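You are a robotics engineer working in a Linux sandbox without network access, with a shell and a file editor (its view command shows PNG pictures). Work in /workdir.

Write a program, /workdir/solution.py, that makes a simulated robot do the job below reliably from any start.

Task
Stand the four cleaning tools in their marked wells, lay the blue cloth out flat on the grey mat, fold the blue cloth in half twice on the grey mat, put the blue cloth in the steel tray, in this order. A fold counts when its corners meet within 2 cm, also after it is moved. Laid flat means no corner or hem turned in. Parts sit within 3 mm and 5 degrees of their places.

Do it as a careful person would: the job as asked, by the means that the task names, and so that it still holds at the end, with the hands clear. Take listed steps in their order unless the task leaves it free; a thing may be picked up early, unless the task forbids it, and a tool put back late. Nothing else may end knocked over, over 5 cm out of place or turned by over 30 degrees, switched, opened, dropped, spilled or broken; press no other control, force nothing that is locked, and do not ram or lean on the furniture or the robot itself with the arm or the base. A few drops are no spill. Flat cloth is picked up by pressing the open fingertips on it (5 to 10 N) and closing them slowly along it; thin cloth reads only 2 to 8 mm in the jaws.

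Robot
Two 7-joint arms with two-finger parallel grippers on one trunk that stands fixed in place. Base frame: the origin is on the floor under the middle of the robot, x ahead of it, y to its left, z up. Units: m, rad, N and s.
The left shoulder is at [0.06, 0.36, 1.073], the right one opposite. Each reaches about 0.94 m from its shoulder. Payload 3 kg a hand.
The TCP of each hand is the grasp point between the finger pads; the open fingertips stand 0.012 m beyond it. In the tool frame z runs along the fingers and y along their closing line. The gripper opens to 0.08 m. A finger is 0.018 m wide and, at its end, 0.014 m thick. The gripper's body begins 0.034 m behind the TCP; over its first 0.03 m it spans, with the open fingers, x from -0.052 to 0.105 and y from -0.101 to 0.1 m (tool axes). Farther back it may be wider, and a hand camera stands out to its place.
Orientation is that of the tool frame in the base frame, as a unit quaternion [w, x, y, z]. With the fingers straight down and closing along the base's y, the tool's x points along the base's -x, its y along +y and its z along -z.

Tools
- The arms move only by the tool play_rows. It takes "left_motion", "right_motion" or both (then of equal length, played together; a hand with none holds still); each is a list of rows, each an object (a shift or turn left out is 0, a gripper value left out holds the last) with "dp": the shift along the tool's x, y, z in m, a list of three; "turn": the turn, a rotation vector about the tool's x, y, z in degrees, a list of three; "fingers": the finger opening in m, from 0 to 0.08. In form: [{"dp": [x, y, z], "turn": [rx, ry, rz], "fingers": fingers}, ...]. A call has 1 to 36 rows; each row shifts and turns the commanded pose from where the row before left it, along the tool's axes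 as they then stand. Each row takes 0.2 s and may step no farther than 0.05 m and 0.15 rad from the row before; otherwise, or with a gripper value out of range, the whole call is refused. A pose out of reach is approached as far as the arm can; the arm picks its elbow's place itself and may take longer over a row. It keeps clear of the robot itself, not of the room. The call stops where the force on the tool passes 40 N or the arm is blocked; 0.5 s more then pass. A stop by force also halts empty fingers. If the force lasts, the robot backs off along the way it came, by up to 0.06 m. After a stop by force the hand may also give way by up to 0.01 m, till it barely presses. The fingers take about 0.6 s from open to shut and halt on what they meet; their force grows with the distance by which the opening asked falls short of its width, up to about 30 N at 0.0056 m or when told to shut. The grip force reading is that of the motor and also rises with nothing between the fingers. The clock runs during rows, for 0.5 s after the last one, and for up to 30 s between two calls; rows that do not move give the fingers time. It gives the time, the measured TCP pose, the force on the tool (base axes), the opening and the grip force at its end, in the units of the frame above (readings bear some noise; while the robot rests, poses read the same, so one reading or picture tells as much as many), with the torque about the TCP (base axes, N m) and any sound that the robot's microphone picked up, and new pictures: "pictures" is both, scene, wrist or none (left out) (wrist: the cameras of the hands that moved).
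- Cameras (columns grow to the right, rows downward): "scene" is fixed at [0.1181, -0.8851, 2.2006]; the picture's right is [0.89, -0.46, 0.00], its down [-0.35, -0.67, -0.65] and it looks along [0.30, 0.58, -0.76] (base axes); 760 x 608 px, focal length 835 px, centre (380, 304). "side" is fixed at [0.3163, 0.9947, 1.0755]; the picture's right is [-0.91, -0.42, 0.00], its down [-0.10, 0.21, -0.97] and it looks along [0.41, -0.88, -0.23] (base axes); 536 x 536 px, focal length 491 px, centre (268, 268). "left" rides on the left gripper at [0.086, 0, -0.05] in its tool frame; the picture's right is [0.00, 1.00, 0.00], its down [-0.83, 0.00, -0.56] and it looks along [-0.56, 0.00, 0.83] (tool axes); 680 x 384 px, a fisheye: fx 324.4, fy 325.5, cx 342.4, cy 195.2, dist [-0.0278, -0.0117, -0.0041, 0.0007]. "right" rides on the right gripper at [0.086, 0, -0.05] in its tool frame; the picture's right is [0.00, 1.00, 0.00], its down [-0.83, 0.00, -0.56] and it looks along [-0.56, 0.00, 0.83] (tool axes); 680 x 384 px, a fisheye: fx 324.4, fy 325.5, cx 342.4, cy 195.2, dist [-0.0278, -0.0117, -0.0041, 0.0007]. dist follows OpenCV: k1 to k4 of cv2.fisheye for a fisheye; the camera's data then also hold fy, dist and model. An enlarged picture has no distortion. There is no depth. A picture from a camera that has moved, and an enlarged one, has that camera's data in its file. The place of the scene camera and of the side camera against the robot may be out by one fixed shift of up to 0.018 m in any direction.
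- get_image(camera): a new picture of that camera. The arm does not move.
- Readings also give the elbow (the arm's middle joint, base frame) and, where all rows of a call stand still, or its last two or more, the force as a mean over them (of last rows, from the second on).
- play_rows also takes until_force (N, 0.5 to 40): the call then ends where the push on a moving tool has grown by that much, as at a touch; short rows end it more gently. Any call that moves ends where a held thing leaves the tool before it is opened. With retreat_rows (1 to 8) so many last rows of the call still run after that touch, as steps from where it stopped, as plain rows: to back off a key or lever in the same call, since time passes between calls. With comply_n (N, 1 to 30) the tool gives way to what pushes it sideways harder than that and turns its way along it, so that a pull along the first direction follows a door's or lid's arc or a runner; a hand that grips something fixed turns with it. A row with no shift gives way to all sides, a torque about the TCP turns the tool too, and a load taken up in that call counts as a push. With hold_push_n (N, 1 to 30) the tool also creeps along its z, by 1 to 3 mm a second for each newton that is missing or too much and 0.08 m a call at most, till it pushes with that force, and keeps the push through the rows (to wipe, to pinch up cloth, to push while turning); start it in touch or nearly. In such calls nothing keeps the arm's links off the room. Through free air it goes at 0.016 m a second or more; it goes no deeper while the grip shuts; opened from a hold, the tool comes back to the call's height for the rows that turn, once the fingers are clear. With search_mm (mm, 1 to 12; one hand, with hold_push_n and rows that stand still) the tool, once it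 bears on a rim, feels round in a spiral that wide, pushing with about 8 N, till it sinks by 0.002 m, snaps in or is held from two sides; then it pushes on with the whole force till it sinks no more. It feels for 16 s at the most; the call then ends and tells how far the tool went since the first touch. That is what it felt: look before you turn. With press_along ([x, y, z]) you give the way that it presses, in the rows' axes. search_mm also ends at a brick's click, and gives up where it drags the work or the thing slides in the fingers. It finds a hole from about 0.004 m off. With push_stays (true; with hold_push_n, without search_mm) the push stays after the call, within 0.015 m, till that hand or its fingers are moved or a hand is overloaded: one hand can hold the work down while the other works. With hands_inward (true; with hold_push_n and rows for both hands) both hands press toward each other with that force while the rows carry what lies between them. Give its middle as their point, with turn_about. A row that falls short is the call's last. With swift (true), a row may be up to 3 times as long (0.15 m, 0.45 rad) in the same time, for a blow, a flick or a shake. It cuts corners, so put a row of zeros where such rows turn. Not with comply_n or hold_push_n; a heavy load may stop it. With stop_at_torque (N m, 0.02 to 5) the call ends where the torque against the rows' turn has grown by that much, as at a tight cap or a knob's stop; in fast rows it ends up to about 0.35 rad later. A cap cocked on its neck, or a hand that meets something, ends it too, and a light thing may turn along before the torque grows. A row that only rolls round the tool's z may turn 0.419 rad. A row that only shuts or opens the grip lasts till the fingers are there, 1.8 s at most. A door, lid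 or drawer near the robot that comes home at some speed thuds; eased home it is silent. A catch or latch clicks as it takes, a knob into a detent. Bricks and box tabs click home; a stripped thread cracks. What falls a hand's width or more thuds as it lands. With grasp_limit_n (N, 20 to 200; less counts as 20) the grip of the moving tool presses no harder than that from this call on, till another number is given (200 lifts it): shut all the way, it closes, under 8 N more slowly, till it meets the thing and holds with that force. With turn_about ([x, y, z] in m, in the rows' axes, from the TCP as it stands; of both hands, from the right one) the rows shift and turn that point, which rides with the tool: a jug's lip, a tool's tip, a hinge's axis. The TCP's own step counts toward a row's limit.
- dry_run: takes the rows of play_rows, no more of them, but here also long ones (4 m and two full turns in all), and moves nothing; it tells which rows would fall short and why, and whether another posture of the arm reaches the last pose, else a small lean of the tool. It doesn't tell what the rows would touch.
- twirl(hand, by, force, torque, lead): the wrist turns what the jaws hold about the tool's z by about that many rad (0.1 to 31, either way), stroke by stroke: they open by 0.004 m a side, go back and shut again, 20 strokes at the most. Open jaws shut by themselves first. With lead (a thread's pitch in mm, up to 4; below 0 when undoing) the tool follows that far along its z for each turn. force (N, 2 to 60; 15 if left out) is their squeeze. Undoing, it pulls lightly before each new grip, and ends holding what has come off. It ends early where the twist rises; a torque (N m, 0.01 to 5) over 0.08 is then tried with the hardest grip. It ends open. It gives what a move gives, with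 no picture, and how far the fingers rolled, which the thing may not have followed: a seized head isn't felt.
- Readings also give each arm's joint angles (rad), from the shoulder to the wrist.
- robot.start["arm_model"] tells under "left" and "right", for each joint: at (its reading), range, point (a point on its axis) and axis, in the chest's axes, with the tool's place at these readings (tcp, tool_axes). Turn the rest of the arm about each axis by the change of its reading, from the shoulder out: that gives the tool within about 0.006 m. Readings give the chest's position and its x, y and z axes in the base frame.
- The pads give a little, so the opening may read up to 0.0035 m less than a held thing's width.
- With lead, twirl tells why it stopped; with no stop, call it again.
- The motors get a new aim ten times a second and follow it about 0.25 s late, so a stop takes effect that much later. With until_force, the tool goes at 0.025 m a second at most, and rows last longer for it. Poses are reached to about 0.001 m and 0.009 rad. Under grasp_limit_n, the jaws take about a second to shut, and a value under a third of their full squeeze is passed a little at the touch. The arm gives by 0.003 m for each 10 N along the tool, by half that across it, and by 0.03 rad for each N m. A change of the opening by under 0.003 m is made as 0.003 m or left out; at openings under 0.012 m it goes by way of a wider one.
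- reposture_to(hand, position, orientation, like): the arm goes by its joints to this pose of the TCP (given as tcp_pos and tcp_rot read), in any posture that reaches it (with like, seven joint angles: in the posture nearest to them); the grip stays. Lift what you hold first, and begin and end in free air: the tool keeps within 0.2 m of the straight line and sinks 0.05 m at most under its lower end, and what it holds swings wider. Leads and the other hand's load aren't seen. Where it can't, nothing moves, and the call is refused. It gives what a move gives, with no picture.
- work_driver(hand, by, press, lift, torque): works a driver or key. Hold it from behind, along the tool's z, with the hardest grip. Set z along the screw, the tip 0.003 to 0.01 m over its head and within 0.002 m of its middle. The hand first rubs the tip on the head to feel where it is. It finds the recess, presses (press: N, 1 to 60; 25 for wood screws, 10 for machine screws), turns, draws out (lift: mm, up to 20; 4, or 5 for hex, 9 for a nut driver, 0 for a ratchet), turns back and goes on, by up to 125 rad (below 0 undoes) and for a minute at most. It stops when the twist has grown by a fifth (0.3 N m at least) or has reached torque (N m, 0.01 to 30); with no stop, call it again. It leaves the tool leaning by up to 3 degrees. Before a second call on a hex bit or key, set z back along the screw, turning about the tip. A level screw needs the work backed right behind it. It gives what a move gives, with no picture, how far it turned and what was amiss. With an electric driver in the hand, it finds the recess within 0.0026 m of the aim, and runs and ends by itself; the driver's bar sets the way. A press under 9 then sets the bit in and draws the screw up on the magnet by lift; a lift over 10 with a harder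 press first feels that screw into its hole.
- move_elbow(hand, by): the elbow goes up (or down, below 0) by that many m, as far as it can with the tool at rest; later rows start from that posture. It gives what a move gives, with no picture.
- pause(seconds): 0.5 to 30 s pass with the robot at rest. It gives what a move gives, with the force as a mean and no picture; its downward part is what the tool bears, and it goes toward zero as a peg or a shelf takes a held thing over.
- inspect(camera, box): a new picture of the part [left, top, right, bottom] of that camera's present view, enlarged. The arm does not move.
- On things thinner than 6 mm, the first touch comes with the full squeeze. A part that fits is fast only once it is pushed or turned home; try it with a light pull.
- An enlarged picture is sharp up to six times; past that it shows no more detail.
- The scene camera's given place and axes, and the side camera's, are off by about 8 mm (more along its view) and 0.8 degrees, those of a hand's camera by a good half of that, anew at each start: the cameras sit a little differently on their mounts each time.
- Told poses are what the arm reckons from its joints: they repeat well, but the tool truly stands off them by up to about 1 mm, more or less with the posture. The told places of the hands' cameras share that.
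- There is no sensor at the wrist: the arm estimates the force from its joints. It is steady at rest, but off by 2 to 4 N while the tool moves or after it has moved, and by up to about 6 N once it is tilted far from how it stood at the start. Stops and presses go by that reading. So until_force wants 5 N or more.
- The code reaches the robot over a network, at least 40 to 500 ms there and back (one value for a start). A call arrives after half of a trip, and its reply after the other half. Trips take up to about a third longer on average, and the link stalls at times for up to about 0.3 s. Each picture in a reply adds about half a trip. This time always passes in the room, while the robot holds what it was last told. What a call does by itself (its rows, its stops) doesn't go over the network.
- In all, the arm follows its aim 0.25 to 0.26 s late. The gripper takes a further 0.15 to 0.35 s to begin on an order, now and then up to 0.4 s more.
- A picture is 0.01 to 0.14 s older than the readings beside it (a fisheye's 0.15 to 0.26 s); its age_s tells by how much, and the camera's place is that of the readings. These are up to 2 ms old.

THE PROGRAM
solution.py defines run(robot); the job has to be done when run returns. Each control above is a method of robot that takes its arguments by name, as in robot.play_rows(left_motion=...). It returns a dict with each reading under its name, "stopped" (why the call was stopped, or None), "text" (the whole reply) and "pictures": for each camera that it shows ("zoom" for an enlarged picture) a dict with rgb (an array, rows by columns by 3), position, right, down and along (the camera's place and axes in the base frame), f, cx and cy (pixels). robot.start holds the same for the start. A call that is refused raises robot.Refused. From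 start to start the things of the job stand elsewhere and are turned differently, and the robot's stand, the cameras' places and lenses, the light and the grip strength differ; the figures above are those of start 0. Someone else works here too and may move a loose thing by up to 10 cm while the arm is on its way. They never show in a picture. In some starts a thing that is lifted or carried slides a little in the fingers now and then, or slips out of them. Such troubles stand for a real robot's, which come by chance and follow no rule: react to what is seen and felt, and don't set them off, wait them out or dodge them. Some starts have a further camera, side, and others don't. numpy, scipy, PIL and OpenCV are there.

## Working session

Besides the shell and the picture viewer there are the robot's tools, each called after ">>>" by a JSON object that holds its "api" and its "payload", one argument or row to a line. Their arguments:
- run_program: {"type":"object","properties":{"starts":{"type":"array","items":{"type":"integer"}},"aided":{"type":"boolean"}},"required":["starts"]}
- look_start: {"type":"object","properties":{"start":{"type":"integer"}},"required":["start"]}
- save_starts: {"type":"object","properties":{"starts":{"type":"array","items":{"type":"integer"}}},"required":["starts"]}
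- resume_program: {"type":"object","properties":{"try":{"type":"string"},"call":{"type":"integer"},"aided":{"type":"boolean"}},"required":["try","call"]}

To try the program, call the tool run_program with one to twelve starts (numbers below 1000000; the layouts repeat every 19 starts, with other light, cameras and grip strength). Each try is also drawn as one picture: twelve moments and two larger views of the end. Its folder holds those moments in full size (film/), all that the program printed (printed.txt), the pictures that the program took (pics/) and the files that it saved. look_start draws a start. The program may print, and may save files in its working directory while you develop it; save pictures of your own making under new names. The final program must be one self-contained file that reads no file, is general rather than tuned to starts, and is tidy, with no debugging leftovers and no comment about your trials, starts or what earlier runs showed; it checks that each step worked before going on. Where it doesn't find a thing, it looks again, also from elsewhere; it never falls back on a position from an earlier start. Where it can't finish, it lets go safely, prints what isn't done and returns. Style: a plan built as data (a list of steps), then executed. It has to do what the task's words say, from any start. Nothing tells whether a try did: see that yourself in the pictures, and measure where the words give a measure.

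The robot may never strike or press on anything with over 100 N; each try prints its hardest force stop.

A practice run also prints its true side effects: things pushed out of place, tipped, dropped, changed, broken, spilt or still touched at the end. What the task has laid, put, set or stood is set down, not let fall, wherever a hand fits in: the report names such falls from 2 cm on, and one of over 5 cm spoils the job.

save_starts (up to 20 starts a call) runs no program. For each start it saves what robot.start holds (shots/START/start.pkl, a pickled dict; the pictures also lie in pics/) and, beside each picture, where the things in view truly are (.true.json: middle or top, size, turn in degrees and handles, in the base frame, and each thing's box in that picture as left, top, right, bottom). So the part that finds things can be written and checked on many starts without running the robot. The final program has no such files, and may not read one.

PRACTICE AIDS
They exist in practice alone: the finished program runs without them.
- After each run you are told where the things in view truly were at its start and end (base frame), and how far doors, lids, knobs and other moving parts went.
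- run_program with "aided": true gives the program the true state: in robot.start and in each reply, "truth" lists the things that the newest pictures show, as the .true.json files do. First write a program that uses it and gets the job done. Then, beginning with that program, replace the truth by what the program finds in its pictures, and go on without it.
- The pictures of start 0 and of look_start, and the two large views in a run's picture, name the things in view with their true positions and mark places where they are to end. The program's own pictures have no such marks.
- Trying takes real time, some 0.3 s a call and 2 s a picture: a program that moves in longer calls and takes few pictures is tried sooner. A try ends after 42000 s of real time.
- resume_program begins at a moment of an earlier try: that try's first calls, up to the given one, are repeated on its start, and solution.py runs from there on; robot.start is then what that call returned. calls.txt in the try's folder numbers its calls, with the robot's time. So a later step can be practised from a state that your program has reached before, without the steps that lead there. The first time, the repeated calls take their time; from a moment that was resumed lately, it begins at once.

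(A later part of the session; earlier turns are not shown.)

```bash
cd /workdir; cat dev/base2.py dev/base3.py dev/base5.py; 
```

```text
def cl(b): return [t for t in b.last['truth'] if t['name']=='blue cloth'][0]
def gaps(b,tag):
    C=np.array(cl(b)['own_corners']); d=lambda i,j:(round(1000*np.linalg.norm((C[i]-C[j])[:2])),round(1000*np.linalg.norm(C[i]-C[j])))
    print('GAPS',tag,'01',d(0,1),'32',d(3,2),'max',max(d(i,j)[0] for i in range(4) for j in range(i)),max(d(i,j)[1] for i in range(4) for j in range(i)),'z',C[:,2].tolist(),'open',cl(b)['lies_open'],'top',cl(b)['top_z'],cl(b)['corners'])
def layflat(b,w=0.04,tail=-0.003,push=8,inset=0.014):
    robot=b.r; C=corners(b); m=matc(robot)
    e=unit(C[3]-C[0]); n=np.array([e[1],-e[0],0]); yaw=yawof(e)-90
    Rr=ori(yaw+90); Rl=ori(yaw-90)
    q,d=C[2]+0.02*n,0.07*n
    b.go(right=(q+0.9*Z,Rr,0.0),left=(V(m[0]-0.2,m[1],1.0),Rl,w))
    b.go(right=(q+0.758*Z,Rr))
    play(b,right_motion=[{}]*4,hold_push_n=5)
    drive(b,{'right':[{'dp':(Rr.T@d/7).tolist()}]*7},hold_push_n=5)
    b.go(right=(q+d+0.81*Z,Rr,w),step=0.02)
    def site(h):
        if h is None: return LR
        C=corners(b); e=unit(C[3]-C[0]); n=np.array([e[1],-e[0],0]); s=1 if h=='left' else -1
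        return C[3 if s>0 else 0]-s*(0.014 if h=='left' else inset)*e,n,ori(yawof(e)-90-90*s)
    b.go(**{h:(site(h)[0]+0.82*Z,site(h)[2]) for h in LR})
    G=pinch2(b,site,w,tail,push,pics='none' if 0 else 'wrist')
    if not G: return
    pr,pl=G['right'][0],G['left'][0]
    d=np.linalg.norm(pr-pl)/2; y=m[1]-0.02
    path2(b,{'right':[(pr+0.8*Z,Rr),(pr+0.03*n+1.04*Z,Rr)],'left':[(pl+0.8*Z,Rl),(pl+0.03*n+1.04*Z,Rl)]},[3,9])
    if min(b.last[h+'_opening'] for h in LR)<0.0005: return
    Rr=ori(90);Rl=ori(-90); used=w+tail
    x=m[0]+0.115; x1=m[0]-0.17+used; z0=0.754+0.265-used
    W={'right':[],'left':[]}
    for (xx,zz) in [(m[0]-0.1,1.04),(x,z0+0.035),(x,z0),(x-0.08,z0-0.07),(x-0.16,z0-0.145),(x1+0.025,0.782),(x1,0.759)]:
        for h,s in(('right',-1),('left',1)):
            p=V(xx,y+s*d,zz); W[h].append((p,reach(h,p,-90*s)))
    path2(b,W,[9,8,1,4,4,4,3])
    Rs={'right':Rr,'left':Rl}
    play(b,**both(LR,[{}]*4),hold_push_n=5); k=int(w/0.005)
    drive(b,{h:[{'dp':(Rs[h].T@V(-0.003,0,0)).tolist(),'fingers':0.005*(i+1)} for i in range(k)]+[{}] for h in LR},hold_push_n=5)
    st(path2(b,{h:[(b.pose(h)[0]+0.03*Z,None),(b.pose(h)[0]+0.15*Z,None)] for h in LR},[2,3],'wrist'),'FLAT')
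    return True
def release(b,hs,u,mode):
    """u: direction of the lay"""
    if mode=='iron':
        play(b,**both(hs,[{}]*4),hold_push_n=5)
        drive(b,{h:[{'dp':(b.pose(h)[1].T@(0.003*u)).tolist(),'fingers':0.005*(i+1)} for i in range(8)]+[{}] for h in hs},hold_push_n=5)
    elif mode=='push':
        drive(b,{h:[{'fingers':0.05}] for h in hs})
        path2(b,{h:[(b.pose(h)[0]+0.004*Z,None),(b.pose(h)[0]+0.004*Z+0.045*u,None)] for h in hs},[1,4])
    else: drive(b,{h:[{'fingers':0.04}] for h in hs})
    return path2(b,{h:[(b.pose(h)[0]+0.03*Z,None),(b.pose(h)[0]+0.17*Z,None)] for h in hs},[2,4],'wrist')
X=V(1,0,0);Y=V(0,1,0)
def peek(b,P,size=0.36):
    if 'side' in b.r.start.get('pictures',{}): zoom(b,'side',P,size)
def laypath(L,ramp=0.06):
    """(distance before the end, fingertip height) pairs, rows"""
    return [(L+ramp,L+0.012),(L,L-0.012),(0.03,0.028),(0.0,0.004)],[5,7,3]
def dirv(a): return V(np.cos(np.radians(a)),np.sin(np.radians(a)),0)
def fold1(b,m,d2,mode,w=0.04,inset=0.016):
    def site(h):
        if h is None: return LR
        C=corners(b); e=unit(C[2]-C[1]); n=np.array([e[1],-e[0],0]); s=1 if h=='left' else -1
        p=(C[2] if s>0 else C[1])-0.138*n-s*inset*e
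        return p,n,reach(h,p+0.755*Z,yawof(e)-90-90*s,0.708)
    b.go(**{h:(site(h)[0]+0.82*Z,site(h)[2]) for h in LR})
    G=pinch2(b,site,w,-w/2,8)
    if not G: return
    d=np.linalg.norm(G['left'][0]-G['right'][0])/2+0.001
    st(path2(b,{h:[(G[h][0]+0.79*Z,None),(G[h][0]+0.89*Z,None)] for h in LR},[3,6],'wrist'),'hang')
    if min(b.last[h+'_opening'] for h in LR)<0.0005: return
    u=dirv(d2); v=dirv(d2+90); Lh=0.138-w/2
    S=m+V(-0.178+0.138*abs(v[0])+0.069*u[0],-0.173+0.138*v[1]+0.069*u[1],0); E=S-0.049*u
    W={h:[] for h in LR}
    def add(c,a,z):
        for h,s in(('right',-1),('left',1)):
            p=c+s*d*dirv(a+90)+z*Z; W[h].append((p,reach(h,p,a-90*s,0.708)))
    pts,ns=laypath(Lh,0.03)
    if mode=='straight':
        for back,hh in pts: add(E+back*u,d2,0.7548+hh)
        ns=[10]+ns
    else:
        piv=E-d*v; a0=10; E0=piv+d*dirv(a0+90)+0.01*X
        for back,hh in pts: add(E0+back*dirv(a0),a0,0.7548+hh)
        for k in (1,2,3):
            a=a0+(d2-a0)*k/3; add(piv+d*dirv(a+90)+0.01*X*(1-k/3),a,0.759)
        ns=[10]+ns+[3,3,3]
    st(path2(b,W,ns),'laid1')
    release(b,LR,-u,'push'); gaps(b,'FOLD1'); peek(b,S+0.76*Z)
    return True
def fold2(b,m,leans,w,il,ir,rel,push=8):
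    C=corners(b); A=(C[0]+C[1])/2; B=(C[2]+C[3])/2; v=unit(B-A); u=np.array([v[1],-v[0],0]); d2=yawof(u); M=(A+B)/2
    P={'right':(M-(0.138-ir)*u,ori2(d2,leans[0],d2)),'left':(M-il*u,ori2(d2-180,leans[1],d2+180))}
    b.go(right=(P['right'][0]+0.88*Z-0.06*u-0.05*Y,P['right'][1]),left=(P['left'][0]+0.88*Z+0.12*Y,P['left'][1]))
    b.go(**{h:(P[h][0]+0.82*Z,P[h][1]) for h in LR})
    G=pinch2(b,lambda h: LR if h is None else (P[h][0],v,P[h][1]),w,-w/2,push)
    if not G: return
    st(path2(b,{h:[(G[h][0]+0.79*Z,None),(G[h][0]+0.895*Z,None)] for h in LR},[3,6],'wrist'),'hang2'); peek(b,M+0.82*Z,0.3)
    Q=m+V(-0.07,-0.06,0); E=Q-(0.069-w/2)*v; g=np.linalg.norm(P['left'][0]-P['right'][0])/2
    pts,ns=laypath(0.138-w/2,0.05)
    W={h:[(E+s*g*u+back*v+(0.757+hh)*Z,P[h][1]) for back,hh in pts] for h,s in(('right',-1),('left',1))}
    st(path2(b,W,[6]+ns,'wrist'),'laid2')
    release(b,LR,-v,rel); gaps(b,'FOLD2'); peek(b,Q+0.76*Z,0.25)
    return Q,u,v
def totray(b,m,Q,u,v,w,tail,off,mode):
    d2=yawof(u); T=m+V(0.145,-0.325,0); h='right'
    x=min(T[0],max(T[0]-0.03,0.84)); ye=T[1]-0.05
    lean=next(l for l in range(0,40,2) if wrist(h,V(x,ye,0.762),ori2(180,l,0))<0.708)
    P=Q-0.069*v+off*u; R=ori2(d2+180,lean,d2)
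    b.go(left=(Q+V(-0.05,0.3,0.98),ori(-90)),right=(P+0.9*Z-0.05*u,ori(d2+90)))
    b.go(right=(P+0.85*Z,R),pictures='wrist')
    G=pinch2(b,lambda k: [h] if k is None else (P,v,R),w,tail,8)
    if not G: return
    P=G[h][0]; Lh=0.138-(w+tail)+0.004
    st(path2(b,{h:[(P+0.79*Z+0.005*v,None),(P+0.915*Z+0.06*v,None)]},[3,6],'wrist'),'hang3',[h]); peek(b,P+0.82*Z+0.06*v,0.3)
    W=[]
    prof=[(0.2,Lh+0.04),(0.15,Lh+0.03),(Lh+0.025,Lh+0.005),(Lh,Lh-0.012),(0.03,0.028),(0,0.005)] if mode=='hang' else [(0.22,Lh+0.01),(0.17,Lh-0.03),(0.12,0.07),(0.07,0.05),(0.03,0.028),(0,0.005)]
    for back,hh in prof:
        p=V(x+off,ye+back,0.758+hh)
        l=next((l for l in range(lean,50,2) if wrist(h,p,ori2(180,l,0))<0.712),48); W.append((p,ori2(180,l,0)))
    st(path2(b,{h:W},[8,2,2,3,6,3],'wrist'),'laid3',[h])
    release(b,[h],-Y,'free'); gaps(b,'TRAY'); peek(b,T+0.76*Z,0.3)
def C3(b): return np.array(cl(b)['own_corners'])
def mm(v): return np.round(np.asarray(v)*1000).astype(int).tolist()
def scoop(b,S,w,tail,shift,push,pics='wrist'):
    """S: {hand:(edge point, inward n, R)}"""
    hs=list(S); G={h:S[h][0]+(tail+w/2)*S[h][1] for h in hs}
    b.go(**{h:(G[h]+0.785*Z,S[h][2],w) for h in hs})
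    b.go(**{h:(G[h]+0.758*Z,S[h][2],w) for h in hs},step=0.01)
    for k in range(4):
        play(b,**both(hs,[{}]*4),hold_push_n=push)
        if min(b.last[h+'_force'][2] for h in hs)>push-2: break
    rows={}
    for h in hs:
        rows[h]=[]; f0=w
        for i,f in enumerate([r['fingers'] for r in closing(w)]):
            d=(f0-f)*shift*S[h][1]+0.00002*(-1)**i*S[h][1]; f0=f
            rows[h].append({'fingers':float(f),'dp':(S[h][2].T@d).tolist()})
    return drive(b,rows,pics,hold_push_n=push)
def rel(b,tag,u,v,o):
    C=C3(b); print('REL',tag,'u',mm((C-o)@u),'v',mm((C-o)@v),'z',mm(C[:,2]-0.743),'max',round(1000*max(np.linalg.norm(C[i]-C[j]) for i in range(4) for j in range(i))))
def cpinch(b,G,w,push,step=0.004,pics='wrist'):
    hs=list(G)
    b.go(**{h:(G[h][0]+0.785*Z,G[h][1],w) for h in hs})
    b.go(**{h:(G[h][0]+0.759*Z,G[h][1],w) for h in hs},step=0.01)
    for k in range(4):
        play(b,**both(hs,[{}]*4),hold_push_n=push)
        if min(b.last[h+'_force'][2] for h in hs)>push-2: break
    st(drive(b,{h:closing(w,step) for h in hs},pics,hold_push_n=push),'cclose',hs)
def fold2c(b,m,w,push,il=0.016,ir=0.012,step=0.004,leans=(8,2),wr=None):
    C=corners(b); A=(C[0]+C[1])/2; B=(C[2]+C[3])/2; v=unit(B-A); u=np.array([v[1],-v[0],0]); d2=yawof(u); H=(A+B)/2
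    P={'right':(H-(0.136-ir)*u,ori2(d2,leans[0],d2)),'left':(H-il*u,ori2(d2-180,leans[1],d2+180))}
    b.go(right=(P['right'][0]+0.88*Z-0.06*u-0.05*Y,P['right'][1]),left=(P['left'][0]+0.88*Z+0.12*Y,P['left'][1]))
    st(b.go(**{h:(P[h][0]+0.82*Z,P[h][1],w) for h in LR},pictures='wrist'),'over')
    rel(b,'before',u,v,H)
    cpinch(b,P,w,push,step); rel(b,'closed',u,v,H)
    Lh=0.138-w/2
    st(path2(b,{h:[(P[h][0]+0.79*Z,None),(P[h][0]+(0.757+Lh+0.025)*Z,None)] for h in LR},[3,6],'wrist'),'hang2'); rel(b,'hang',u,v,H); peek(b,H-0.069*u+0.82*Z,0.3)
    Q=m+V(-0.03,-0.04,0); E=Q-(0.069-w/2)*v; g=np.linalg.norm(P['left'][0]-P['right'][0])/2
    pts,ns=laypath(Lh,0.05)
    W={h:[(E+s*g*u+back*v+(0.757+hh)*Z,P[h][1]) for back,hh in pts] for h,s in(('right',-1),('left',1))}
    st(path2(b,W,[6]+ns,'wrist'),'laid2'); rel(b,'laid',u,v,Q)
    return Q,u,v
def carry(b,m,Q,u,v,mode,regrip):
    h='right'; T=m+V(0.145,-0.325,0)
    p,R=b.pose(h)
    hs=LR if regrip else ['left']
    drive(b,{k:[{'fingers':0.03}] for k in hs})
    path2(b,{k:[(b.pose(k)[0]+0.06*Z,None)] for k in hs},[4])
    b.go(left=(Q+V(-0.08,0.12,0.93),ori(-90)),pictures='wrist'); b.go(left=(Q+V(-0.1,0.3,1.0),ori(-90))); rel(b,'free',u,v,Q); peek(b,Q+0.76*Z,0.25)
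    if regrip:
        b.go(right=(p-0.002*Z,R,0.03),step=0.015); drive(b,{h:[{'fingers':0.015},{'fingers':0.0}]},'wrist'); st(b.last,'regrip',[h]); rel(b,'regrip',u,v,Q)
    d2=yawof(u); p0=p*V(1,1,0); a0=yawof(p0-Q); r=np.linalg.norm(p0-Q)
    far=np.linalg.norm((T-SH[h])[:2]); a1=-60 if far<0.72 else -80 if far<0.8 else -100
    P1=T+r*dirv(a1); W=[]
    if mode=='drag':
        c1=p0+0.08*dirv(a0+25); c2=P1-0.17*dirv(a1-10); c=Q.copy(); N=22
        for t in np.linspace(0,1,N+1)[1:]:
            q=(1-t)**3*p0+3*t*(1-t)**2*c1+3*t*t*(1-t)*c2+t**3*P1; c=q-r*unit(q-c); a=yawof(q-c)
            z=0.762+0.05*min(1,t/0.2,(1-t)/0.2); W.append((q+z*Z,reach(h,q+z*Z,d2+a-a0,0.708)))
        st(path2(b,{h:W[:13]},[1]*13,'wrist'),'mid',[h]); peek(b,W[12][0]-0.04*Z,0.35)
        st(path2(b,{h:W[13:]},[1]*9,'wrist'),'in',[h])
    else:
        Lh=0.165; yaw=d2+a1-a0
        st(path2(b,{h:[(p0+0.80*Z-0.01*dirv(a0),None),(p0+(0.757+Lh+0.05)*Z-0.1*dirv(a0),ori(d2))]},[3,7],'wrist'),'hang3',[h]); rel(b,'hang3',u,v,b.pose(h)[0]); peek(b,b.pose(h)[0]-0.08*Z,0.3)
        for back,hh in [(Lh+0.03,Lh+0.04),(Lh+0.02,Lh+0.005),(Lh-0.01,Lh-0.015),(0.03,0.028),(0,0.005)]:
            q=P1-back*dirv(a1)+(0.758+hh)*Z; W.append((q,reach(h,q,yaw,0.708)))
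        st(path2(b,{h:W},[10,2,3,8,3],'wrist'),'in',[h])
    rel(b,'in',X,Y,T)
    drive(b,{h:[{'fingers':0.025}]}); path2(b,{h:[(b.pose(h)[0]+0.05*Z,None),(T+V(-0.1,0,0.95),ori(0,0,0) if 0 else None)]},[3,5],'wrist'); rel(b,'TRAY',X,Y,T); zoom(b,'scene',T+0.75*Z,0.3)

def endover(b,m,w,ik,il,rel_mode,roll=2.5):
    C=C3(b); A=(C[0]+C[1])/2; B=(C[2]+C[3])/2; v=unit((B-A)*V(1,1,0)); u=np.array([v[1],-v[0],0]); d2=yawof(u)
    K=C[[3,2]][np.argmax(C[[3,2]]@v)]*V(1,1,0); o=B*V(1,1,0)
    rr=lambda R,r: Rot.from_rotvec(np.radians(r)*V(np.sin(np.radians(d2-90)),-np.cos(np.radians(d2-90)),0)).as_matrix()@R
    R0={'right':ori2(d2,12,d2),'left':ori2(d2-180,4,d2+180)}
    S={'right':(K-(0.134-il)*u,-v,rr(R0['right'],roll)),'left':(K-ik*u,-v,rr(R0['left'],roll))}
    b.go(right=(S['right'][0]+0.9*Z-0.06*u-0.1*Y,S['right'][2]),left=(S['left'][0]+0.9*Z+0.05*Y,S['left'][2]))
    st(b.go(**{h:(S[h][0]+0.82*Z,S[h][2],w) for h in LR},pictures='wrist'),'over'); rel(b,'before',u,v,o)
    st(scoop(b,S,w,-0.005,0.5,8),'scoop'); rel(b,'closed',u,v,o)
    e=w-0.005; P={h:b.pose(h)[0]*V(1,1,0) for h in LR}; r=0.138-e
    W={h:[(P[h]-r*(1-np.cos(a))*v+(0.762+0.85*r*np.sin(a))*Z,R0[h]) for a in np.radians([15,30,50,70,90,110,130,150])] for h in LR}
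    st(path2(b,{h:W[h][:5] for h in LR},[1]*5,'wrist'),'top'); rel(b,'top',u,v,o); peek(b,o-0.138*v-0.069*u+0.8*Z,0.3)
    path2(b,{h:W[h][5:] for h in LR},[1]*3)
    C=C3(b); tgt=(C[0]+C[1])/2*V(1,1,0)+e*v; dv=(tgt-P['left'])@v; du=(tgt-(C[2]+C[3])/2)@u
    st(path2(b,{h:[(P[h]+dv*v+du*u+0.772*Z,None)] for h in LR},[4],'wrist'),'down'); rel(b,'down',u,v,o)
    release(b,LR,-v,rel_mode); rel(b,'FOLD2',u,v,o); Q=tgt+(0.069-e)*v-0.069*u
    b.go(left=(Q+V(-0.1,0.3,1.0),ori(-90)),right=(Q+V(-0.2,-0.2,1.05),ori(90))); peek(b,Q+0.76*Z,0.25); zoom(b,'scene',Q+0.76*Z,0.25)
def guard(f):
    def run(robot):
        try: f(robot)
        except Exception:
            import traceback; print('CRASH',traceback.format_exc()[-600:])
    return run
def hairpin(b,m,w,ik,il,rel_mode,roll=2.5):
    C=C3(b); A=(C[0]+C[1])/2; B=(C[2]+C[3])/2; v=unit((B-A)*V(1,1,0)); u=np.array([v[1],-v[0],0]); d2=yawof(u)
    K=C[[3,2]][np.argmax(C[[3,2]]@v)]*V(1,1,0); o=B*V(1,1,0); K=K+((o-K)@u)*u
    rr=lambda R,r: Rot.from_rotvec(np.radians(r)*V(np.sin(np.radians(d2-90)),-np.cos(np.radians(d2-90)),0)).as_matrix()@R
    R0={'right':ori2(d2,12,d2),'left':ori2(d2-180,4,d2+180)}
    S={'right':(K-(0.134-il)*u,-v,rr(R0['right'],roll)),'left':(K-ik*u,-v,rr(R0['left'],roll))}
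    b.go(right=(S['right'][0]+0.9*Z-0.06*u-0.1*Y,S['right'][2]),left=(S['left'][0]+0.9*Z+0.05*Y,S['left'][2]))
    st(b.go(**{h:(S[h][0]+0.82*Z,S[h][2],w) for h in LR},pictures='wrist'),'over'); rel(b,'before',u,v,o)
    st(scoop(b,S,w,-0.005,0.5,8),'scoop'); rel(b,'closed',u,v,o)
    e=w-0.005; P={h:b.pose(h)[0]*V(1,1,0) for h in LR}; Lh=0.276-e; r=0.138-e
    def way(pts,ns,pics='none',du=0): return path2(b,{h:[(P[h]+a*v+(0.03+du)*u+(0.7548+z)*Z,R0[h]) for a,z in pts] for h in LR},ns,pics)
    t=-0.02   # where the free end touches down
    st(way([(-0.02,0.06),(-0.05,0.17),(t+0.035,Lh+0.025)],[3,4,5],'wrist'),'hang'); rel(b,'hang',u,v,o); peek(b,o-0.04*u+0.86*Z,0.4)
    st(way([(t+0.03,Lh+0.008),(t-0.02,Lh-0.014),(t-0.14,r+0.012)],[2,4,7],'wrist'),'leg1'); rel(b,'leg1',u,v,o); peek(b,o-0.069*v-0.04*u+0.8*Z,0.3)
    C=C3(b); K0=(C[0]+C[1])/2*V(1,1,0); a0=(K0-P['left'])@v; du=(K0-(C[2]+C[3])/2)@u; a1=a0-e+0.008
    st(way([(a1-r*(1-np.cos(x)),0.016+0.85*r*np.sin(x)) for x in np.radians([80,60,40,20,0])],[2]*5,'wrist',du),'down'); rel(b,'down',u,v,o)
    release(b,LR,v,rel_mode); rel(b,'FOLD2',u,v,o); Q=K0-0.069*v-0.069*u
    b.go(left=(Q+V(-0.1,0.3,1.0),ori(-90)),right=(Q+V(-0.1,-0.15,1.02),ori(135))); peek(b,Q+0.76*Z,0.25)
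    return Q,u,v
def drag(b,m,Q,u,v,off,zc,w=0.04):
    d2=yawof(u); T=m+V(0.145,-0.325,0); h='right'
    far=np.linalg.norm((T-SH[h])[:2]); lean=0 if far<0.74 else 10 if far<0.8 else 18
    P=Q-0.066*v+off*u; R=lambda turn: ori2(d2+180+turn,lean,d2+turn)
    b.go(right=(P+0.86*Z,R(0),w),pictures='wrist')
    Rs=Rot.from_rotvec(np.radians(2.5)*V(np.sin(np.radians(d2+90)),-np.cos(np.radians(d2+90)),0)).as_matrix()@R(0)
    st(scoop(b,{h:(P,v,Rs)},w,-0.008,0.5,8),'scoop3',[h]); rel(b,'closed3',u,v,Q)
    p0=b.pose(h)[0]*V(1,1,0); a0=yawof(p0-Q); r=np.linalg.norm(p0-Q); a1=-80 if abs(off)<0.01 else (-85 if off<0 else -60)
    P1=T+(r+0.005)*dirv(a1); W=[]
    if zc:
        c1=p0+0.1*dirv(a0+(10 if off>-0.01 else 35)); c2=P1-0.16*dirv(a1-5); c=Q.copy(); N=24
        for t in np.linspace(0,1,N+1)[1:]:
            q=(1-t)**3*p0+3*t*(1-t)**2*c1+3*t*t*(1-t)*c2+t**3*P1; c=q-0.07*unit(q-c); a=yawof(q-c)
            z=0.763+(zc-0.763)*min(1,t/0.2,(1-t)/0.16); W.append((q+z*Z,R(a-a0)))
        st(path2(b,{h:W[:10]},[1]*10,'wrist'),'mid',[h]); rel(b,'mid',u,v,Q)
        st(path2(b,{h:W[10:17]},[1]*7,'wrist'),'rim',[h]); rel(b,'rim',X,Y,T); peek(b,W[16][0]-0.04*Z+0.04*Y,0.3)
        st(path2(b,{h:W[17:]},[1]*7,'wrist'),'in',[h])
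    else:
        Lh=0.108
        st(path2(b,{h:[(p0+0.80*Z+0.01*v,None),(p0+(0.757+Lh+0.04)*Z+0.06*v,None)]},[3,7],'wrist'),'hang3',[h]); rel(b,'hang3',u,v,b.pose(h)[0]); peek(b,b.pose(h)[0]-0.06*Z,0.3)
        for back,hh in [(Lh+0.035,Lh+0.04),(Lh+0.025,Lh+0.005),(Lh-0.01,Lh-0.015),(0.03,0.028),(0,0.005)]:
            W.append((P1-back*dirv(a1)+(0.758+hh)*Z,R(a1-a0)))
        st(path2(b,{h:W},[10,2,3,8,3],'wrist'),'in',[h])
    rel(b,'in',X,Y,T)
    drive(b,{h:[{'fingers':0.03}]}); path2(b,{h:[(b.pose(h)[0]+0.05*Z,None),(T+V(-0.1,0,0.95),None)]},[3,5],'wrist'); rel(b,'TRAY',X,Y,T); peek(b,T+0.75*Z,0.3)
def tilt(R,deg,az):
    a=np.radians(az); return Rot.from_rotvec(V(np.sin(a),-np.cos(a),0)*np.radians(deg)).as_matrix()@R
def press(b,hs,force,rows=4):
    for k in range(3):
        play(b,**both(hs,[{}]*rows),hold_push_n=force)
        if min(b.last[h+'_force'][2] for h in hs)>force*0.75: break
def ironflat(b,force):
    C=corners(b); e=unit(C[3]-C[0]); n=np.array([e[1],-e[0],0])
    P={'left':C[3]-0.012*e+0.016*n,'right':C[0]+0.012*e+0.016*n}
    b.go(**{h:(P[h]+0.79*Z,None,0.0) for h in LR}); b.go(**{h:(P[h]+0.76*Z,None) for h in LR},step=0.015)
    press(b,LR,force); play(b,**both(LR,[{}]*3),hold_push_n=force)
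    b.go(**{h:(P[h]+0.82*Z,None) for h in LR})
def fold1m(b,m,d2,w=0.04,inset=0.016,bias=0.0):
    def site(h):
        if h is None: return LR
        C=corners(b); e=unit(C[2]-C[1]); n=np.array([e[1],-e[0],0]); s=1 if h=='left' else -1
        p=(C[2] if s>0 else C[1])-(0.138-bias)*n-s*inset*e
        return p,n,reach(h,p+0.755*Z,yawof(e)-90-90*s,0.708)
    b.go(**{h:(site(h)[0]+0.82*Z,site(h)[2]) for h in LR})
    G=pinch2(b,site,w,-w/2,8,pics='none')
    if not G: return
    d=np.linalg.norm(G['left'][0]-G['right'][0])/2+0.001
    st(path2(b,{h:[(G[h][0]+0.79*Z,None),(G[h][0]+0.89*Z,None)] for h in LR},[3,6],'wrist'),'hang'); rel(b,'hang',X,Y,m)
    if min(b.last[h+'_opening'] for h in LR)<0.0005: return
    u=dirv(d2); v=dirv(d2+90)
    S=m+V(-0.178+0.138*abs(v[0])+0.069*u[0],-0.173+0.138*v[1]+0.069*abs(u[1]),0); E=S-0.049*u; W={h:[] for h in LR}
    pts,ns=laypath(0.138-w/2,0.03)
    for back,hh in pts:
        for h,s in(('right',-1),('left',1)):
            p=E+back*u+s*d*v+(0.7548+hh)*Z; W[h].append((p,reach(h,p,d2-90*s,0.708)))
    st(path2(b,W,[9]+ns),'laid1')
    release(b,LR,-u,'push'); rel(b,'FOLD1',u,v,S); gaps(b,'FOLD1')
    return True
def endover2(b,m,w,ik,il,leans,force,over=0.0):
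    C=C3(b)*XY; g=unit(C[[0,1]].mean(0)-C[[2,3]].mean(0)); u=np.array([-g[1],g[0],0]); d2=yawof(u); o=C[[2,3]].mean(0)
    K=C[[0,1]].mean(0); K=K+(max(C[[0,1]]@g)-K@g)*g
    R0={'right':ori2(d2+180,leans[1],d2+180),'left':ori2(d2,leans[0],d2)}
    S={'right':(K-ik*u,-g,tilt(R0['right'],2.5,yawof(-g))),'left':(K-(0.134-il)*u,-g,tilt(R0['left'],2.5,yawof(-g)))}
    b.go(left=(S['left'][0]+0.92*Z-0.04*u+0.15*Y,S['left'][2]),right=(S['right'][0]+0.92*Z-0.08*Y,S['right'][2]))
    st(b.go(**{h:(S[h][0]+0.82*Z,S[h][2],w) for h in LR},pictures='wrist'),'over'); rel(b,'before',u,g,o)
    st(scoop(b,S,w,-0.005,0.5,8),'scoop'); rel(b,'closed',u,g,o)
    e=w-0.005; P={h:b.pose(h)[0]*XY for h in LR}; r=0.138-e
    end=lambda s: P['right']+(s-2*r-0.052)*g+0.76*Z
    s=next((s for s in np.arange(0,0.15,0.01) if wrist('right',end(s),tilt(R0['right'],6,yawof(-g)))<0.708),0.145)
    l=next((l for l in range(0,16,2) if wrist('right',end(s),tilt(R0['right'],l,yawof(-g)))<0.708),15); print('drag',s,l)
    R1={h:tilt(R0[h],l,yawof(-g)) for h in LR}
    arc=lambda a:(s-r*(1-np.cos(np.radians(a))),0.762+0.85*r*np.sin(np.radians(a)))
    pts=[arc(a) for a in (15,30,50,70,90)] if s<0.005 else [(-0.005,0.785),((s-0.05)/2,0.83),(s-0.05,0.857),((s-0.05+s-r)/2,0.855),arc(90)]
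    st(path2(b,{h:[(P[h]+a*g+z*Z,R0[h]) for a,z in pts] for h in LR},[1,2,2,1,1] if s else [1]*5,'wrist'),'top'); rel(b,'top',u,g,o)
    C=C3(b)*XY; o=C[[2,3]].mean(0); peek(b,o+0.1*g-0.069*u+0.8*Z,0.3)
    sh=o+(e-over)*g-ik*u-P['right']; F={h:P[h]+sh for h in LR}
    W={h:[(F[h]+r*(1+np.cos(a))*g+(0.762+0.85*r*np.sin(a))*Z,R1[h]) for a in np.radians([110,130,150])]+[(F[h]+0.772*Z,R1[h])] for h in LR}
    st(path2(b,W,[2,1,1,4],'wrist'),'down'); rel(b,'down',u,g,o)
    drive(b,{h:[{'fingers':0.04}] for h in LR})
    path2(b,{h:[(F[h]+0.776*Z,None),(F[h]-0.038*g+0.774*Z,None),(F[h]-0.051*g+0.766*Z,None)] for h in LR},[1,4,2]); rel(b,'swept',u,g,o)
    press(b,LR,force); st(b.last,'iron')
    st(path2(b,{h:[(b.pose(h)[0]+0.03*Z,None),(b.pose(h)[0]+0.12*Z,None)] for h in LR},[2,3],'wrist'),'up'); rel(b,'FOLD2',u,g,o)
    b.go(left=(o+V(-0.15,0.15,0.98),None),right=(o+V(-0.05,-0.2,0.95),None)); park(b,m,['left']); peek(b,o+0.069*(g-u)+0.76*Z,0.25)
    return o,u,g
def dragK(b,m,u,g,w,inset,tail,roll,zc,ang=0):
    h='right'; T=m+V(0.145,-0.325,0); C=C3(b)*XY; o=C.mean(0); Q=o+0.069*(g-u)
    n=Rot.from_euler('z',ang,degrees=True).apply(-u); t=np.array([-n[1],n[0],0])
    P=o+inset*t; P=P+(min(C@n)-P@n)*n
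    y0=yawof(n)%360+90
    l0=next((l for l in range(0,30,2) if wrist(h,P+0.756*Z,ori2(y0,l,y0+180))<0.708),30)
    Rs=tilt(ori2(y0,l0,y0+180),roll,yawof(n)); b.go(right=(P+0.86*Z,Rs,w),pictures='wrist')
    st(scoop(b,{h:(P,n,Rs)},w,tail,0.5,8),'scoop3',[h]); rel(b,'closed3',u,g,o)
    p0=b.pose(h)[0]*XY; a0=yawof(p0-Q); r=np.linalg.norm(p0-Q)
    T1=T-V(np.clip(T[0]-0.85,0,0.015),0,0)
    a1=next((a for a in range(-50,-100,-5) if np.linalg.norm((T1+r*dirv(a)-SH[h])[:2])<0.835),-95)
    P1=T1+(r+0.005)*dirv(a1); W=[]; print('drag',l0,a0,a1,r)
    c1=p0+0.1*dirv(-35); c2=P1-0.15*dirv(a1); c=Q.copy(); N=24
    for k in np.linspace(0,1,N+1)[1:]:
        q=(1-k)**3*p0+3*k*(1-k)**2*c1+3*k*k*(1-k)*c2+k**3*P1; c=q-r*unit(q-c); a=yawof(q-c)
        q=q+(0.765+(zc-0.765)*min(1,k/0.2,(1-k)/0.16))*Z; y=y0+a-a0; az=yawof(q-SH[h])
        l=next((l for l in range(0,44,2) if wrist(h,q,ori2(y,l,az))<0.708),44); W.append((q,ori2(y,l,az)))
    st(path2(b,{h:W[:14]},[1]*14),'mid',[h]); rel(b,'mid',X,Y,T); peek(b,W[13][0]-0.04*Z+0.04*Y,0.3)
    st(path2(b,{h:W[14:]},[1]*10,'wrist'),'in',[h]); rel(b,'in',X,Y,T)
    drive(b,{h:[{'fingers':0.03}]}); path2(b,{h:[(b.pose(h)[0]+0.05*Z,None),(T+V(-0.12,-0.05,0.95),None)]},[3,5],'wrist'); rel(b,'TRAY',X,Y,T); zoom(b,'scene',T+0.75*Z,0.3)
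```

```bash
cd /workdir; cat dev/base4.py dev/base7.py; cat dev/mk.sh dev/lg.sh dev/zm.py dev/m.py; tail -n 45 solution.py
```

```text
XY=V(1,1,0)
def fold1s(b,m,w=0.04,inset=0.016):
    def site(h):
        if h is None: return LR
        C=corners(b); e=unit(C[2]-C[1]); n=np.array([e[1],-e[0],0]); s=1 if h=='left' else -1
        p=(C[2] if s>0 else C[1])-0.138*n-s*inset*e
        return p,n,reach(h,p+0.755*Z,yawof(e)-90-90*s,0.708)
    b.go(**{h:(site(h)[0]+0.82*Z,site(h)[2]) for h in LR})
    G=pinch2(b,site,w,-w/2,8,pics='none')
    if not G: return
    d=np.linalg.norm(G['left'][0]-G['right'][0])/2+0.001
    st(path2(b,{h:[(G[h][0]+0.79*Z,None),(G[h][0]+0.89*Z,None)] for h in LR},[3,6]),'hang')
    if min(b.last[h+'_opening'] for h in LR)<0.0005: return
    S=m+V(-0.08,-0.03,0); E=S-0.049*X; W={h:[] for h in LR}
    pts,ns=laypath(0.138-w/2,0.03)
    for back,hh in pts:
        for h,s in(('right',-1),('left',1)):
            p=E+back*X+s*d*Y+(0.7548+hh)*Z; W[h].append((p,reach(h,p,-90*s,0.708)))
    st(path2(b,W,[6]+ns),'laid1')
    release(b,LR,-X,'push'); rel(b,'FOLD1',X,Y,S); gaps(b,'FOLD1')
    return True
def park(b,m,hs=LR):
    P={'left':(m+V(-0.2,0.25,1.02),ori(-45)),'right':(m+V(-0.15,-0.42,1.02),ori(45))}
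    b.go(**{h:P[h] for h in hs})
def flip(b,m,sgn,off,w,over,h='left'):
    C=C3(b)*XY; g,t=([3,2],[0,1]) if sgn>0 else ([0,1],[3,2])
    v=unit(C[g].mean(0)-C[t].mean(0)); u=sgn*np.array([v[1],-v[0],0]); o=C[t].mean(0)
    K=C[g].mean(0); K=K+(max(C[g]@v)-K@v)*v; P=K-off*u
    R0=ori(yawof(u)); Rs=ori2(yawof(u),2.5,yawof(-v))
    park(b,m,['right']); b.go(**{h:(P+0.9*Z,Rs,w)})
    st(scoop(b,{h:(P,-v,Rs)},w,-0.005,0.5,8),'scoop',[h]); rel(b,'closed',u,v,o)
    e=w-0.005; p=b.pose(h)[0]*XY; r=0.138-e
    W=[(p-r*(1-np.cos(a))*v+(0.762+0.85*r*np.sin(a))*Z,R0) for a in np.radians([15,30,50,70,90,110,130,150])]
    st(path2(b,{h:W[:5]},[1]*5),'top',[h]); rel(b,'top',u,v,o); peek(b,o+0.138*v-0.069*u+0.8*Z,0.3)
    q=o-off*u+(e-over)*v
    st(path2(b,{h:W[5:]+[(q+0.772*Z,None)]},[1]*3+[4],'wrist'),'down',[h]); rel(b,'down',u,v,o)
    drive(b,{h:[{'fingers':0.05}]})
    path2(b,{h:[(q+0.776*Z,None),(q+0.776*Z-0.045*v,None),(q+0.83*Z-0.045*v,None)]},[1,4,2]); rel(b,'FOLD2',u,v,o)
    return o,u,v
def iron(b,h,P,d,R,force,z0=0.742,secs=5):
    b.go(**{h:(P-0.04*d+(z0+0.07)*Z,R,0.0)})
    path2(b,{h:[(P-0.04*d+(z0+0.024)*Z,None),(P-0.008*d+(z0+0.021)*Z,None)]},[3,5])
    play(b,**both([h],[{}]*4),hold_push_n=force); st(play(b,**both([h],[{}]*secs),hold_push_n=force),'iron',[h])
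    path2(b,{h:[(b.pose(h)[0]+0.06*Z,None)]},[3])
def drag2(b,m,P,n,Q,roll,zc,w,tail,a1=-90):
    """P edge point, n inward, Q middle of the square"""
    T=m+V(0.145,-0.325,0); h='right'; T1=T-V(np.clip(T[0]-0.83,0,0.025),0,0)
    far=np.linalg.norm((T1-SH[h])[:2]); lean=0 if far<0.76 else 10 if far<0.8 else 18
    y0=yawof(n)+90; R=lambda turn,l: ori2(y0+turn,l,turn)
    Rs=ori2(y0,roll,yawof(n)); b.go(right=(P+0.9*Z,ori(90))); b.go(right=(P+0.86*Z,Rs,w),pictures='wrist')
    st(scoop(b,{h:(P,n,Rs)},w,tail,0.5,8),'scoop3',[h]); rel(b,'closed3',X,Y,Q)
    p0=b.pose(h)[0]*XY; a0=yawof(p0-Q); r=np.linalg.norm(p0-Q); a1=a0 if a1 is None else a1
    P1=T1+(r+0.005)*dirv(a1); W=[]
    c1=p0+0.1*dirv(-35); c2=P1-0.17*dirv(a1); c=Q.copy(); N=24
    for t in np.linspace(0,1,N+1)[1:]:
        q=(1-t)**3*p0+3*t*(1-t)**2*c1+3*t*t*(1-t)*c2+t**3*P1; c=q-0.06*unit(q-c); a=yawof(q-c)
        z=0.763+(zc-0.763)*min(1,t/0.2,(1-t)/0.16); q=q+z*Z
        l=next((l for l in range(0,40,2) if wrist(h,q,R(a-a0,l))<0.708),38); W.append((q,R(a-a0,l)))
    st(path2(b,{h:W[:14]},[1]*14),'mid',[h]); rel(b,'mid',X,Y,T); peek(b,W[13][0]-0.04*Z+0.04*Y,0.3)
    st(path2(b,{h:W[14:]},[1]*10,'wrist'),'in',[h]); rel(b,'in',X,Y,T)
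    drive(b,{h:[{'fingers':0.035}]}); path2(b,{h:[(b.pose(h)[0]+0.05*Z,None),(T+V(-0.12,-0.05,0.95),None)]},[3,5],'wrist'); rel(b,'TRAY',X,Y,T); peek(b,T+0.75*Z,0.3)
def fold1d(b,m,sg,w=0.04,inset=0.016,bias=0.002):
    """sg=+1: open side far"""
    def site(h):
        if h is None: return LR
        C=corners(b); e=unit(C[2]-C[1]); n=np.array([e[1],-e[0],0]); s=1 if h=='left' else -1
        p=(C[2] if s>0 else C[1])-(0.138-sg*bias)*n-s*inset*e
        return p,n,reach(h,p+0.755*Z,yawof(e)-90-90*s,0.708)
    b.go(**{h:(site(h)[0]+0.82*Z,site(h)[2]) for h in LR})
    G=pinch2(b,site,w,-w/2,8,pics='none')
    if not G: return
    d=np.linalg.norm(G['left'][0]-G['right'][0])/2+0.001
    st(path2(b,{h:[(G[h][0]+0.79*Z,None),(G[h][0]+0.89*Z,None)] for h in LR},[3,6]),'hang')
    if min(b.last[h+'_opening'] for h in LR)<0.0005: return
    u=sg*X; S=m+V(-0.1,-0.03,0); E=S-0.049*u; W={h:[] for h in LR}
    pts,ns=laypath(0.138-w/2,0.03)
    for back,hh in pts:
        for h,s in(('right',-1),('left',1)):
            p=E+back*u+s*d*Y+(0.7548+hh)*Z; W[h].append((p,reach(h,p,-90*s,0.708)))
    st(path2(b,W,[9]+ns),'laid1')
    release(b,LR,-u,'push'); rel(b,'FOLD1',u,Y,S); gaps(b,'FOLD1')
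    return True
def flip3(b,m,sg,w,s,drop,h='left',over=0.0,off=0.069):
    C=C3(b)*XY; g=unit(C[[0,1]].mean(0)-C[[2,3]].mean(0)); u=sg*np.array([-g[1],g[0],0]); o=C[[2,3]].mean(0)
    K=C[[0,1]].mean(0); K=K+(max(C[[0,1]]@g)-K@g)*g; P=K-off*u; y=yawof(g)+90
    R0=ori(y); Rs=ori2(y,np.degrees(drop/(w+0.014)),yawof(-g))
    park(b,m,['right']); b.go(**{h:(P+0.9*Z,Rs,w)})
    st(scoop(b,{h:(P,-g,Rs)},w,-0.005,0.5,8,pics='none'),'scoop',[h]); rel(b,'closed',u,g,o)
    e=w-0.005; p=b.pose(h)[0]*XY; r=0.138-e
    arc=lambda a:(s-r*(1-np.cos(np.radians(a))),0.762+0.85*r*np.sin(np.radians(a)))
    zt=0.762+0.85*r
    pts=[arc(a) for a in (15,30,50,70,90)] if s<0.005 else [(-0.003,0.785),((s-0.04)/2,(0.785+zt)/2+0.01),(s-0.04,zt),((s-0.04+s-r)/2,zt+0.003),arc(90)]
    st(path2(b,{h:[(p+a*g+z*Z,R0) for a,z in pts]},[2]*5,'wrist'),'top',[h]); rel(b,'top',u,g,o)
    o=C3(b)[[2,3]].mean(0)*XY
    q=o-off*u+(e-over)*g
    W=[(q+r*(1+np.cos(a))*g+(0.762+0.85*r*np.sin(a))*Z,R0) for a in np.radians([110,130,150])]+[(q+0.772*Z,None)]
    st(path2(b,{h:W},[2,1,1,4]),'down',[h]); rel(b,'down',u,g,o)
    drive(b,{h:[{'fingers':0.04}]})
    path2(b,{h:[(q+0.776*Z,None),(q+0.774*Z-(e+0.015)*g,None),(q+0.83*Z-(e+0.015)*g,None)]},[1,6,3],'wrist'); rel(b,'FOLD2',u,g,o)
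    return o,u,g
def stroke(b,h,o,u,g,R,inset,force,length,n,z0=0.742):
    P=o-inset*u+0.034*g
    b.go(**{h:(P+0.03*g+(z0+0.07)*Z,R,0.0)})
    path2(b,{h:[(P+0.03*g+(z0+0.028)*Z,None),(P+(z0+0.022)*Z,None)]},[3,4])
    press(b,[h],force)
    for k in range(n):
        drive(b,{h:[{'dp':(R.T@(-g*length/3)).tolist()}]*3},hold_push_n=force); rel(b,'slide',u,g,o)
    path2(b,{h:[(b.pose(h)[0]+0.07*Z,None)]},[3],'wrist'); rel(b,'STROKED',u,g,o)
def drag4(b,m,u,g,w,zc,low,back):
    h='right'; T=m+V(0.145,-0.325,0); C=C3(b)*XY; o=C.mean(0); Q=o+0.069*(g-u); n=-g
    P=o+0.133*g-0.069*u; y0=yawof(g)+270
    Rs=ori(y0); b.go(right=(P+0.9*Z,ori(90))); b.go(right=(P+0.84*Z,Rs,w),pictures='wrist')
    st(scoop(b,{h:(P,n,Rs)},w+0.006,-0.011,0.5,10,pics='none'),'scoop3',[h]); rel(b,'closed3',u,g,o)
    p0=b.pose(h)[0]*XY; a0=yawof(p0-Q); r=np.linalg.norm(p0-Q)
    T1=T-V(np.clip(T[0]-0.85,0,0.015)-0.008,0,0); a1=-92
    P1=T1+(r+0.014)*dirv(a1); W=[]
    c1=p0+0.12*dirv(-35); c2=P1-0.2*dirv(a1); c=Q.copy(); N=28
    for k in np.linspace(0,1,N+1)[1:]:
        q=(1-k)**3*p0+3*k*(1-k)**2*c1+3*k*k*(1-k)*c2+k**3*P1; c=q-0.07*unit(q-c); a=yawof(q-c)
        gap=np.max(np.abs(q-T)[:2])-0.105
        up=np.clip(1-(gap-0.05)/0.06,0,1) if low else min(1,k/0.2)
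        up=min(up,(1-k)/0.14); q=q+(0.763+(zc-0.763)*up)*Z; y=y0+a-a0; az=y-180
        Rl=lambda l: tilt(ori2(y,l,az),back*up,a+180)
        l=next((l for l in range(0,44,2) if wrist(h,q,Rl(l))<0.708),44); W.append((q,Rl(l)))
    st(path2(b,{h:W[:12]},[1]*12),'mid',[h]); rel(b,'mid',X,Y,T)
    st(path2(b,{h:W[12:19]},[1]*7),'rim',[h]); rel(b,'rim',X,Y,T); peek(b,W[18][0]-0.04*Z+0.04*Y,0.3)
    st(path2(b,{h:W[19:]},[1]*9),'in',[h]); rel(b,'in',X,Y,T)
    drive(b,{h:[{'fingers':0.025}]}); path2(b,{h:[(b.pose(h)[0]+0.05*Z,None),(T+V(-0.05,0,0.88),W[-1][1])]},[3,5],'wrist'); rel(b,'TRAY',X,Y,T); peek(b,T+0.75*Z,0.3)
#!/bin/bash
cd /workdir; cat dev/base.py dev/base[2-9].py > solution.py; cat >> solution.py; python3 -c "import ast;ast.parse(open('solution.py').read())"; date
#!/bin/bash
# lg.sh run pattern starts...
r=$1; p=$2; shift 2
for s in "$@"; do echo "== $s"; grep -hE "$p" runs/${r}_start$s/log.txt | sed -E 's/ open 0.*//; s/, / /g' | cut -c1-${W:-120}; done
import glob,sys,cv2,numpy as np
run,n,w=sys.argv[1],int(sys.argv[2]),int(sys.argv[3]); rows=[]
for d in sorted(glob.glob(f'/workdir/runs/{run}_start*'),key=lambda s:int(s.split('start')[-1])):
    ims=[cv2.resize(cv2.imread(f),(w,w),interpolation=cv2.INTER_AREA) for f in sorted(glob.glob(d+'/pics/*zoom.png'))[-n:]]
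    ims+=[np.zeros((w,w,3),np.uint8)]*(n-len(ims)); r=np.hstack(ims); cv2.putText(r,d.split('start')[-1],(3,18),0,0.7,(0,255,255),2); rows.append(r)
if len(rows)%2: rows.append(rows[0]*0)
cv2.imwrite('/tmp/a.png',np.vstack([np.hstack(rows[k:k+2]) for k in range(0,len(rows),2)]))
import sys,cv2,numpy as np
# usage: m.py out cols width files...
out,cols,w=sys.argv[1],int(sys.argv[2]),int(sys.argv[3]); ims=[]
for f in sys.argv[4:]:
    im=cv2.imread(f); im=cv2.resize(im,(w,int(im.shape[0]*w/im.shape[1])),interpolation=cv2.INTER_AREA if w<im.shape[1] else cv2.INTER_CUBIC)
    cv2.putText(im,'/'.join(f.split('/')[-3:]).replace('pics/','').replace('.png','').replace('.jpg','').replace('runs/',''),(3,14),0,0.45,(0,255,255),1); ims.append(im)
rows=[]
for k in range(0,len(ims),cols):
    g=ims[k:k+cols]; h=max(i.shape[0] for i in g); r=np.zeros((h,w*cols,3),np.uint8)
    for j,i in enumerate(g): r[:i.shape[0],j*w:(j+1)*w]=i
    rows.append(r)
cv2.imwrite(out,np.vstack(rows))
    st(path2(b,{h:W},[2,1,1,4]),'down',[h]); rel(b,'down',u,g,o)
    drive(b,{h:[{'fingers':0.04}]})
    path2(b,{h:[(q+0.776*Z,None),(q+0.774*Z-(e+0.015)*g,None),(q+0.83*Z-(e+0.015)*g,None)]},[1,6,3],'wrist'); rel(b,'FOLD2',u,g,o)
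    return o,u,g
def stroke(b,h,o,u,g,R,inset,force,length,n,z0=0.742):
    P=o-inset*u+0.034*g
    b.go(**{h:(P+0.03*g+(z0+0.07)*Z,R,0.0)})
    path2(b,{h:[(P+0.03*g+(z0+0.028)*Z,None),(P+(z0+0.022)*Z,None)]},[3,4])
    press(b,[h],force)
    for k in range(n):
        drive(b,{h:[{'dp':(R.T@(-g*length/3)).tolist()}]*3},hold_push_n=force); rel(b,'slide',u,g,o)
    path2(b,{h:[(b.pose(h)[0]+0.07*Z,None)]},[3],'wrist'); rel(b,'STROKED',u,g,o)
def drag4(b,m,u,g,w,zc,low,back):
    h='right'; T=m+V(0.145,-0.325,0); C=C3(b)*XY; o=C.mean(0); Q=o+0.069*(g-u); n=-g
    P=o+0.133*g-0.069*u; y0=yawof(g)+270
    Rs=ori(y0); b.go(right=(P+0.9*Z,ori(90))); b.go(right=(P+0.84*Z,Rs,w),pictures='wrist')
    st(scoop(b,{h:(P,n,Rs)},w+0.006,-0.011,0.5,10,pics='none'),'scoop3',[h]); rel(b,'closed3',u,g,o)
    p0=b.pose(h)[0]*XY; a0=yawof(p0-Q); r=np.linalg.norm(p0-Q)
    T1=T-V(np.clip(T[0]-0.85,0,0.015)-0.008,0,0); a1=-92
    P1=T1+(r+0.014)*dirv(a1); W=[]
    c1=p0+0.12*dirv(-35); c2=P1-0.2*dirv(a1); c=Q.copy(); N=28
    for k in np.linspace(0,1,N+1)[1:]:
        q=(1-k)**3*p0+3*k*(1-k)**2*c1+3*k*k*(1-k)*c2+k**3*P1; c=q-0.07*unit(q-c); a=yawof(q-c)
        gap=np.max(np.abs(q-T)[:2])-0.105
        up=np.clip(1-(gap-0.05)/0.06,0,1) if low else min(1,k/0.2)
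        up=min(up,(1-k)/0.14); q=q+(0.763+(zc-0.763)*up)*Z; y=y0+a-a0; az=y-180
        Rl=lambda l: tilt(ori2(y,l,az),back*up,a+180)
        l=next((l for l in range(0,44,2) if wrist(h,q,Rl(l))<0.708),44); W.append((q,Rl(l)))
    st(path2(b,{h:W[:12]},[1]*12),'mid',[h]); rel(b,'mid',X,Y,T)
    st(path2(b,{h:W[12:19]},[1]*7),'rim',[h]); rel(b,'rim',X,Y,T); peek(b,W[18][0]-0.04*Z+0.04*Y,0.3)
    st(path2(b,{h:W[19:]},[1]*9),'in',[h]); rel(b,'in',X,Y,T)
    drive(b,{h:[{'fingers':0.025}]}); path2(b,{h:[(b.pose(h)[0]+0.05*Z,None),(T+V(-0.05,0,0.88),W[-1][1])]},[3,5],'wrist'); rel(b,'TRAY',X,Y,T); peek(b,T+0.75*Z,0.3)
@guard
def run(robot):
    b=Bot(robot); L=layout(robot); m=matc(robot)
    # side, w, drop | inset, force | zc, low, back
    var={0:(1,.05,.0018,.025,3,.79,1,0),1:(1,.05,.0012,.069,5,.80,1,0),2:(1,.055,.0018,.025,5,.80,1,15),3:(1,.045,.0018,.045,3,.79,0,0),4:(1,.05,.0012,.045,8,.785,1,0),5:(1,.05,.0018,.069,3,.80,1,20),
         6:(-1,.05,.0018,.025,3,.79,1,0),7:(-1,.05,.0012,.069,5,.80,1,20),8:(-1,.055,.0018,.025,5,.80,1,0),9:(-1,.045,.0018,.045,3,.79,0,0),14:(-1,.05,.0012,.045,8,.785,1,0),11:(-1,.045,.0018,.069,3,.80,1,15)}[L]; print('var',var)
    if not layflat(b): return
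    ironflat(b,15); rel(b,'ironed',X,Y,m)
    if not fold1d(b,m,var[0]): return
    o,u,g=flip3(b,m,var[0],var[1],0.04,var[2])
    stroke(b,'left',o,u,g,ori(yawof(g)+90),var[3],var[4],0.006,2)
    park(b,m,['left']); peek(b,o+0.069*(g-u)+0.76*Z,0.25)
    drag4(b,m,u,g,0.03,*var[5:])
```

```bash
cd /workdir; python3 dev/zm.py 020 3 210; ls runs/020_start0 runs/020_start0/pics
```

```text
runs/020_start0:
calls.txt
film
film.png
log.txt
pics
printed.txt
solution.py

runs/020_start0/pics:
000_left.json
000_left.png
000_right.json
000_right.png
000_scene.json
000_scene.png
000_side.json
000_side.png
012_left.json
012_left.png
012_right.json
012_right.png
014_left.json
014_left.png
014_right.json
014_right.png
021_left.json
021_left.png
021_right.json
021_right.png
041_left.json
041_left.png
041_right.json
041_right.png
051_left.json
051_left.png
055_left.json
055_left.png
065_left.json
065_left.png
068_zoom.json
068_zoom.png
070_right.json
070_right.png
079_zoom.json
079_zoom.png
083_right.json
083_right.png
084_zoom.json
084_zoom.png
```

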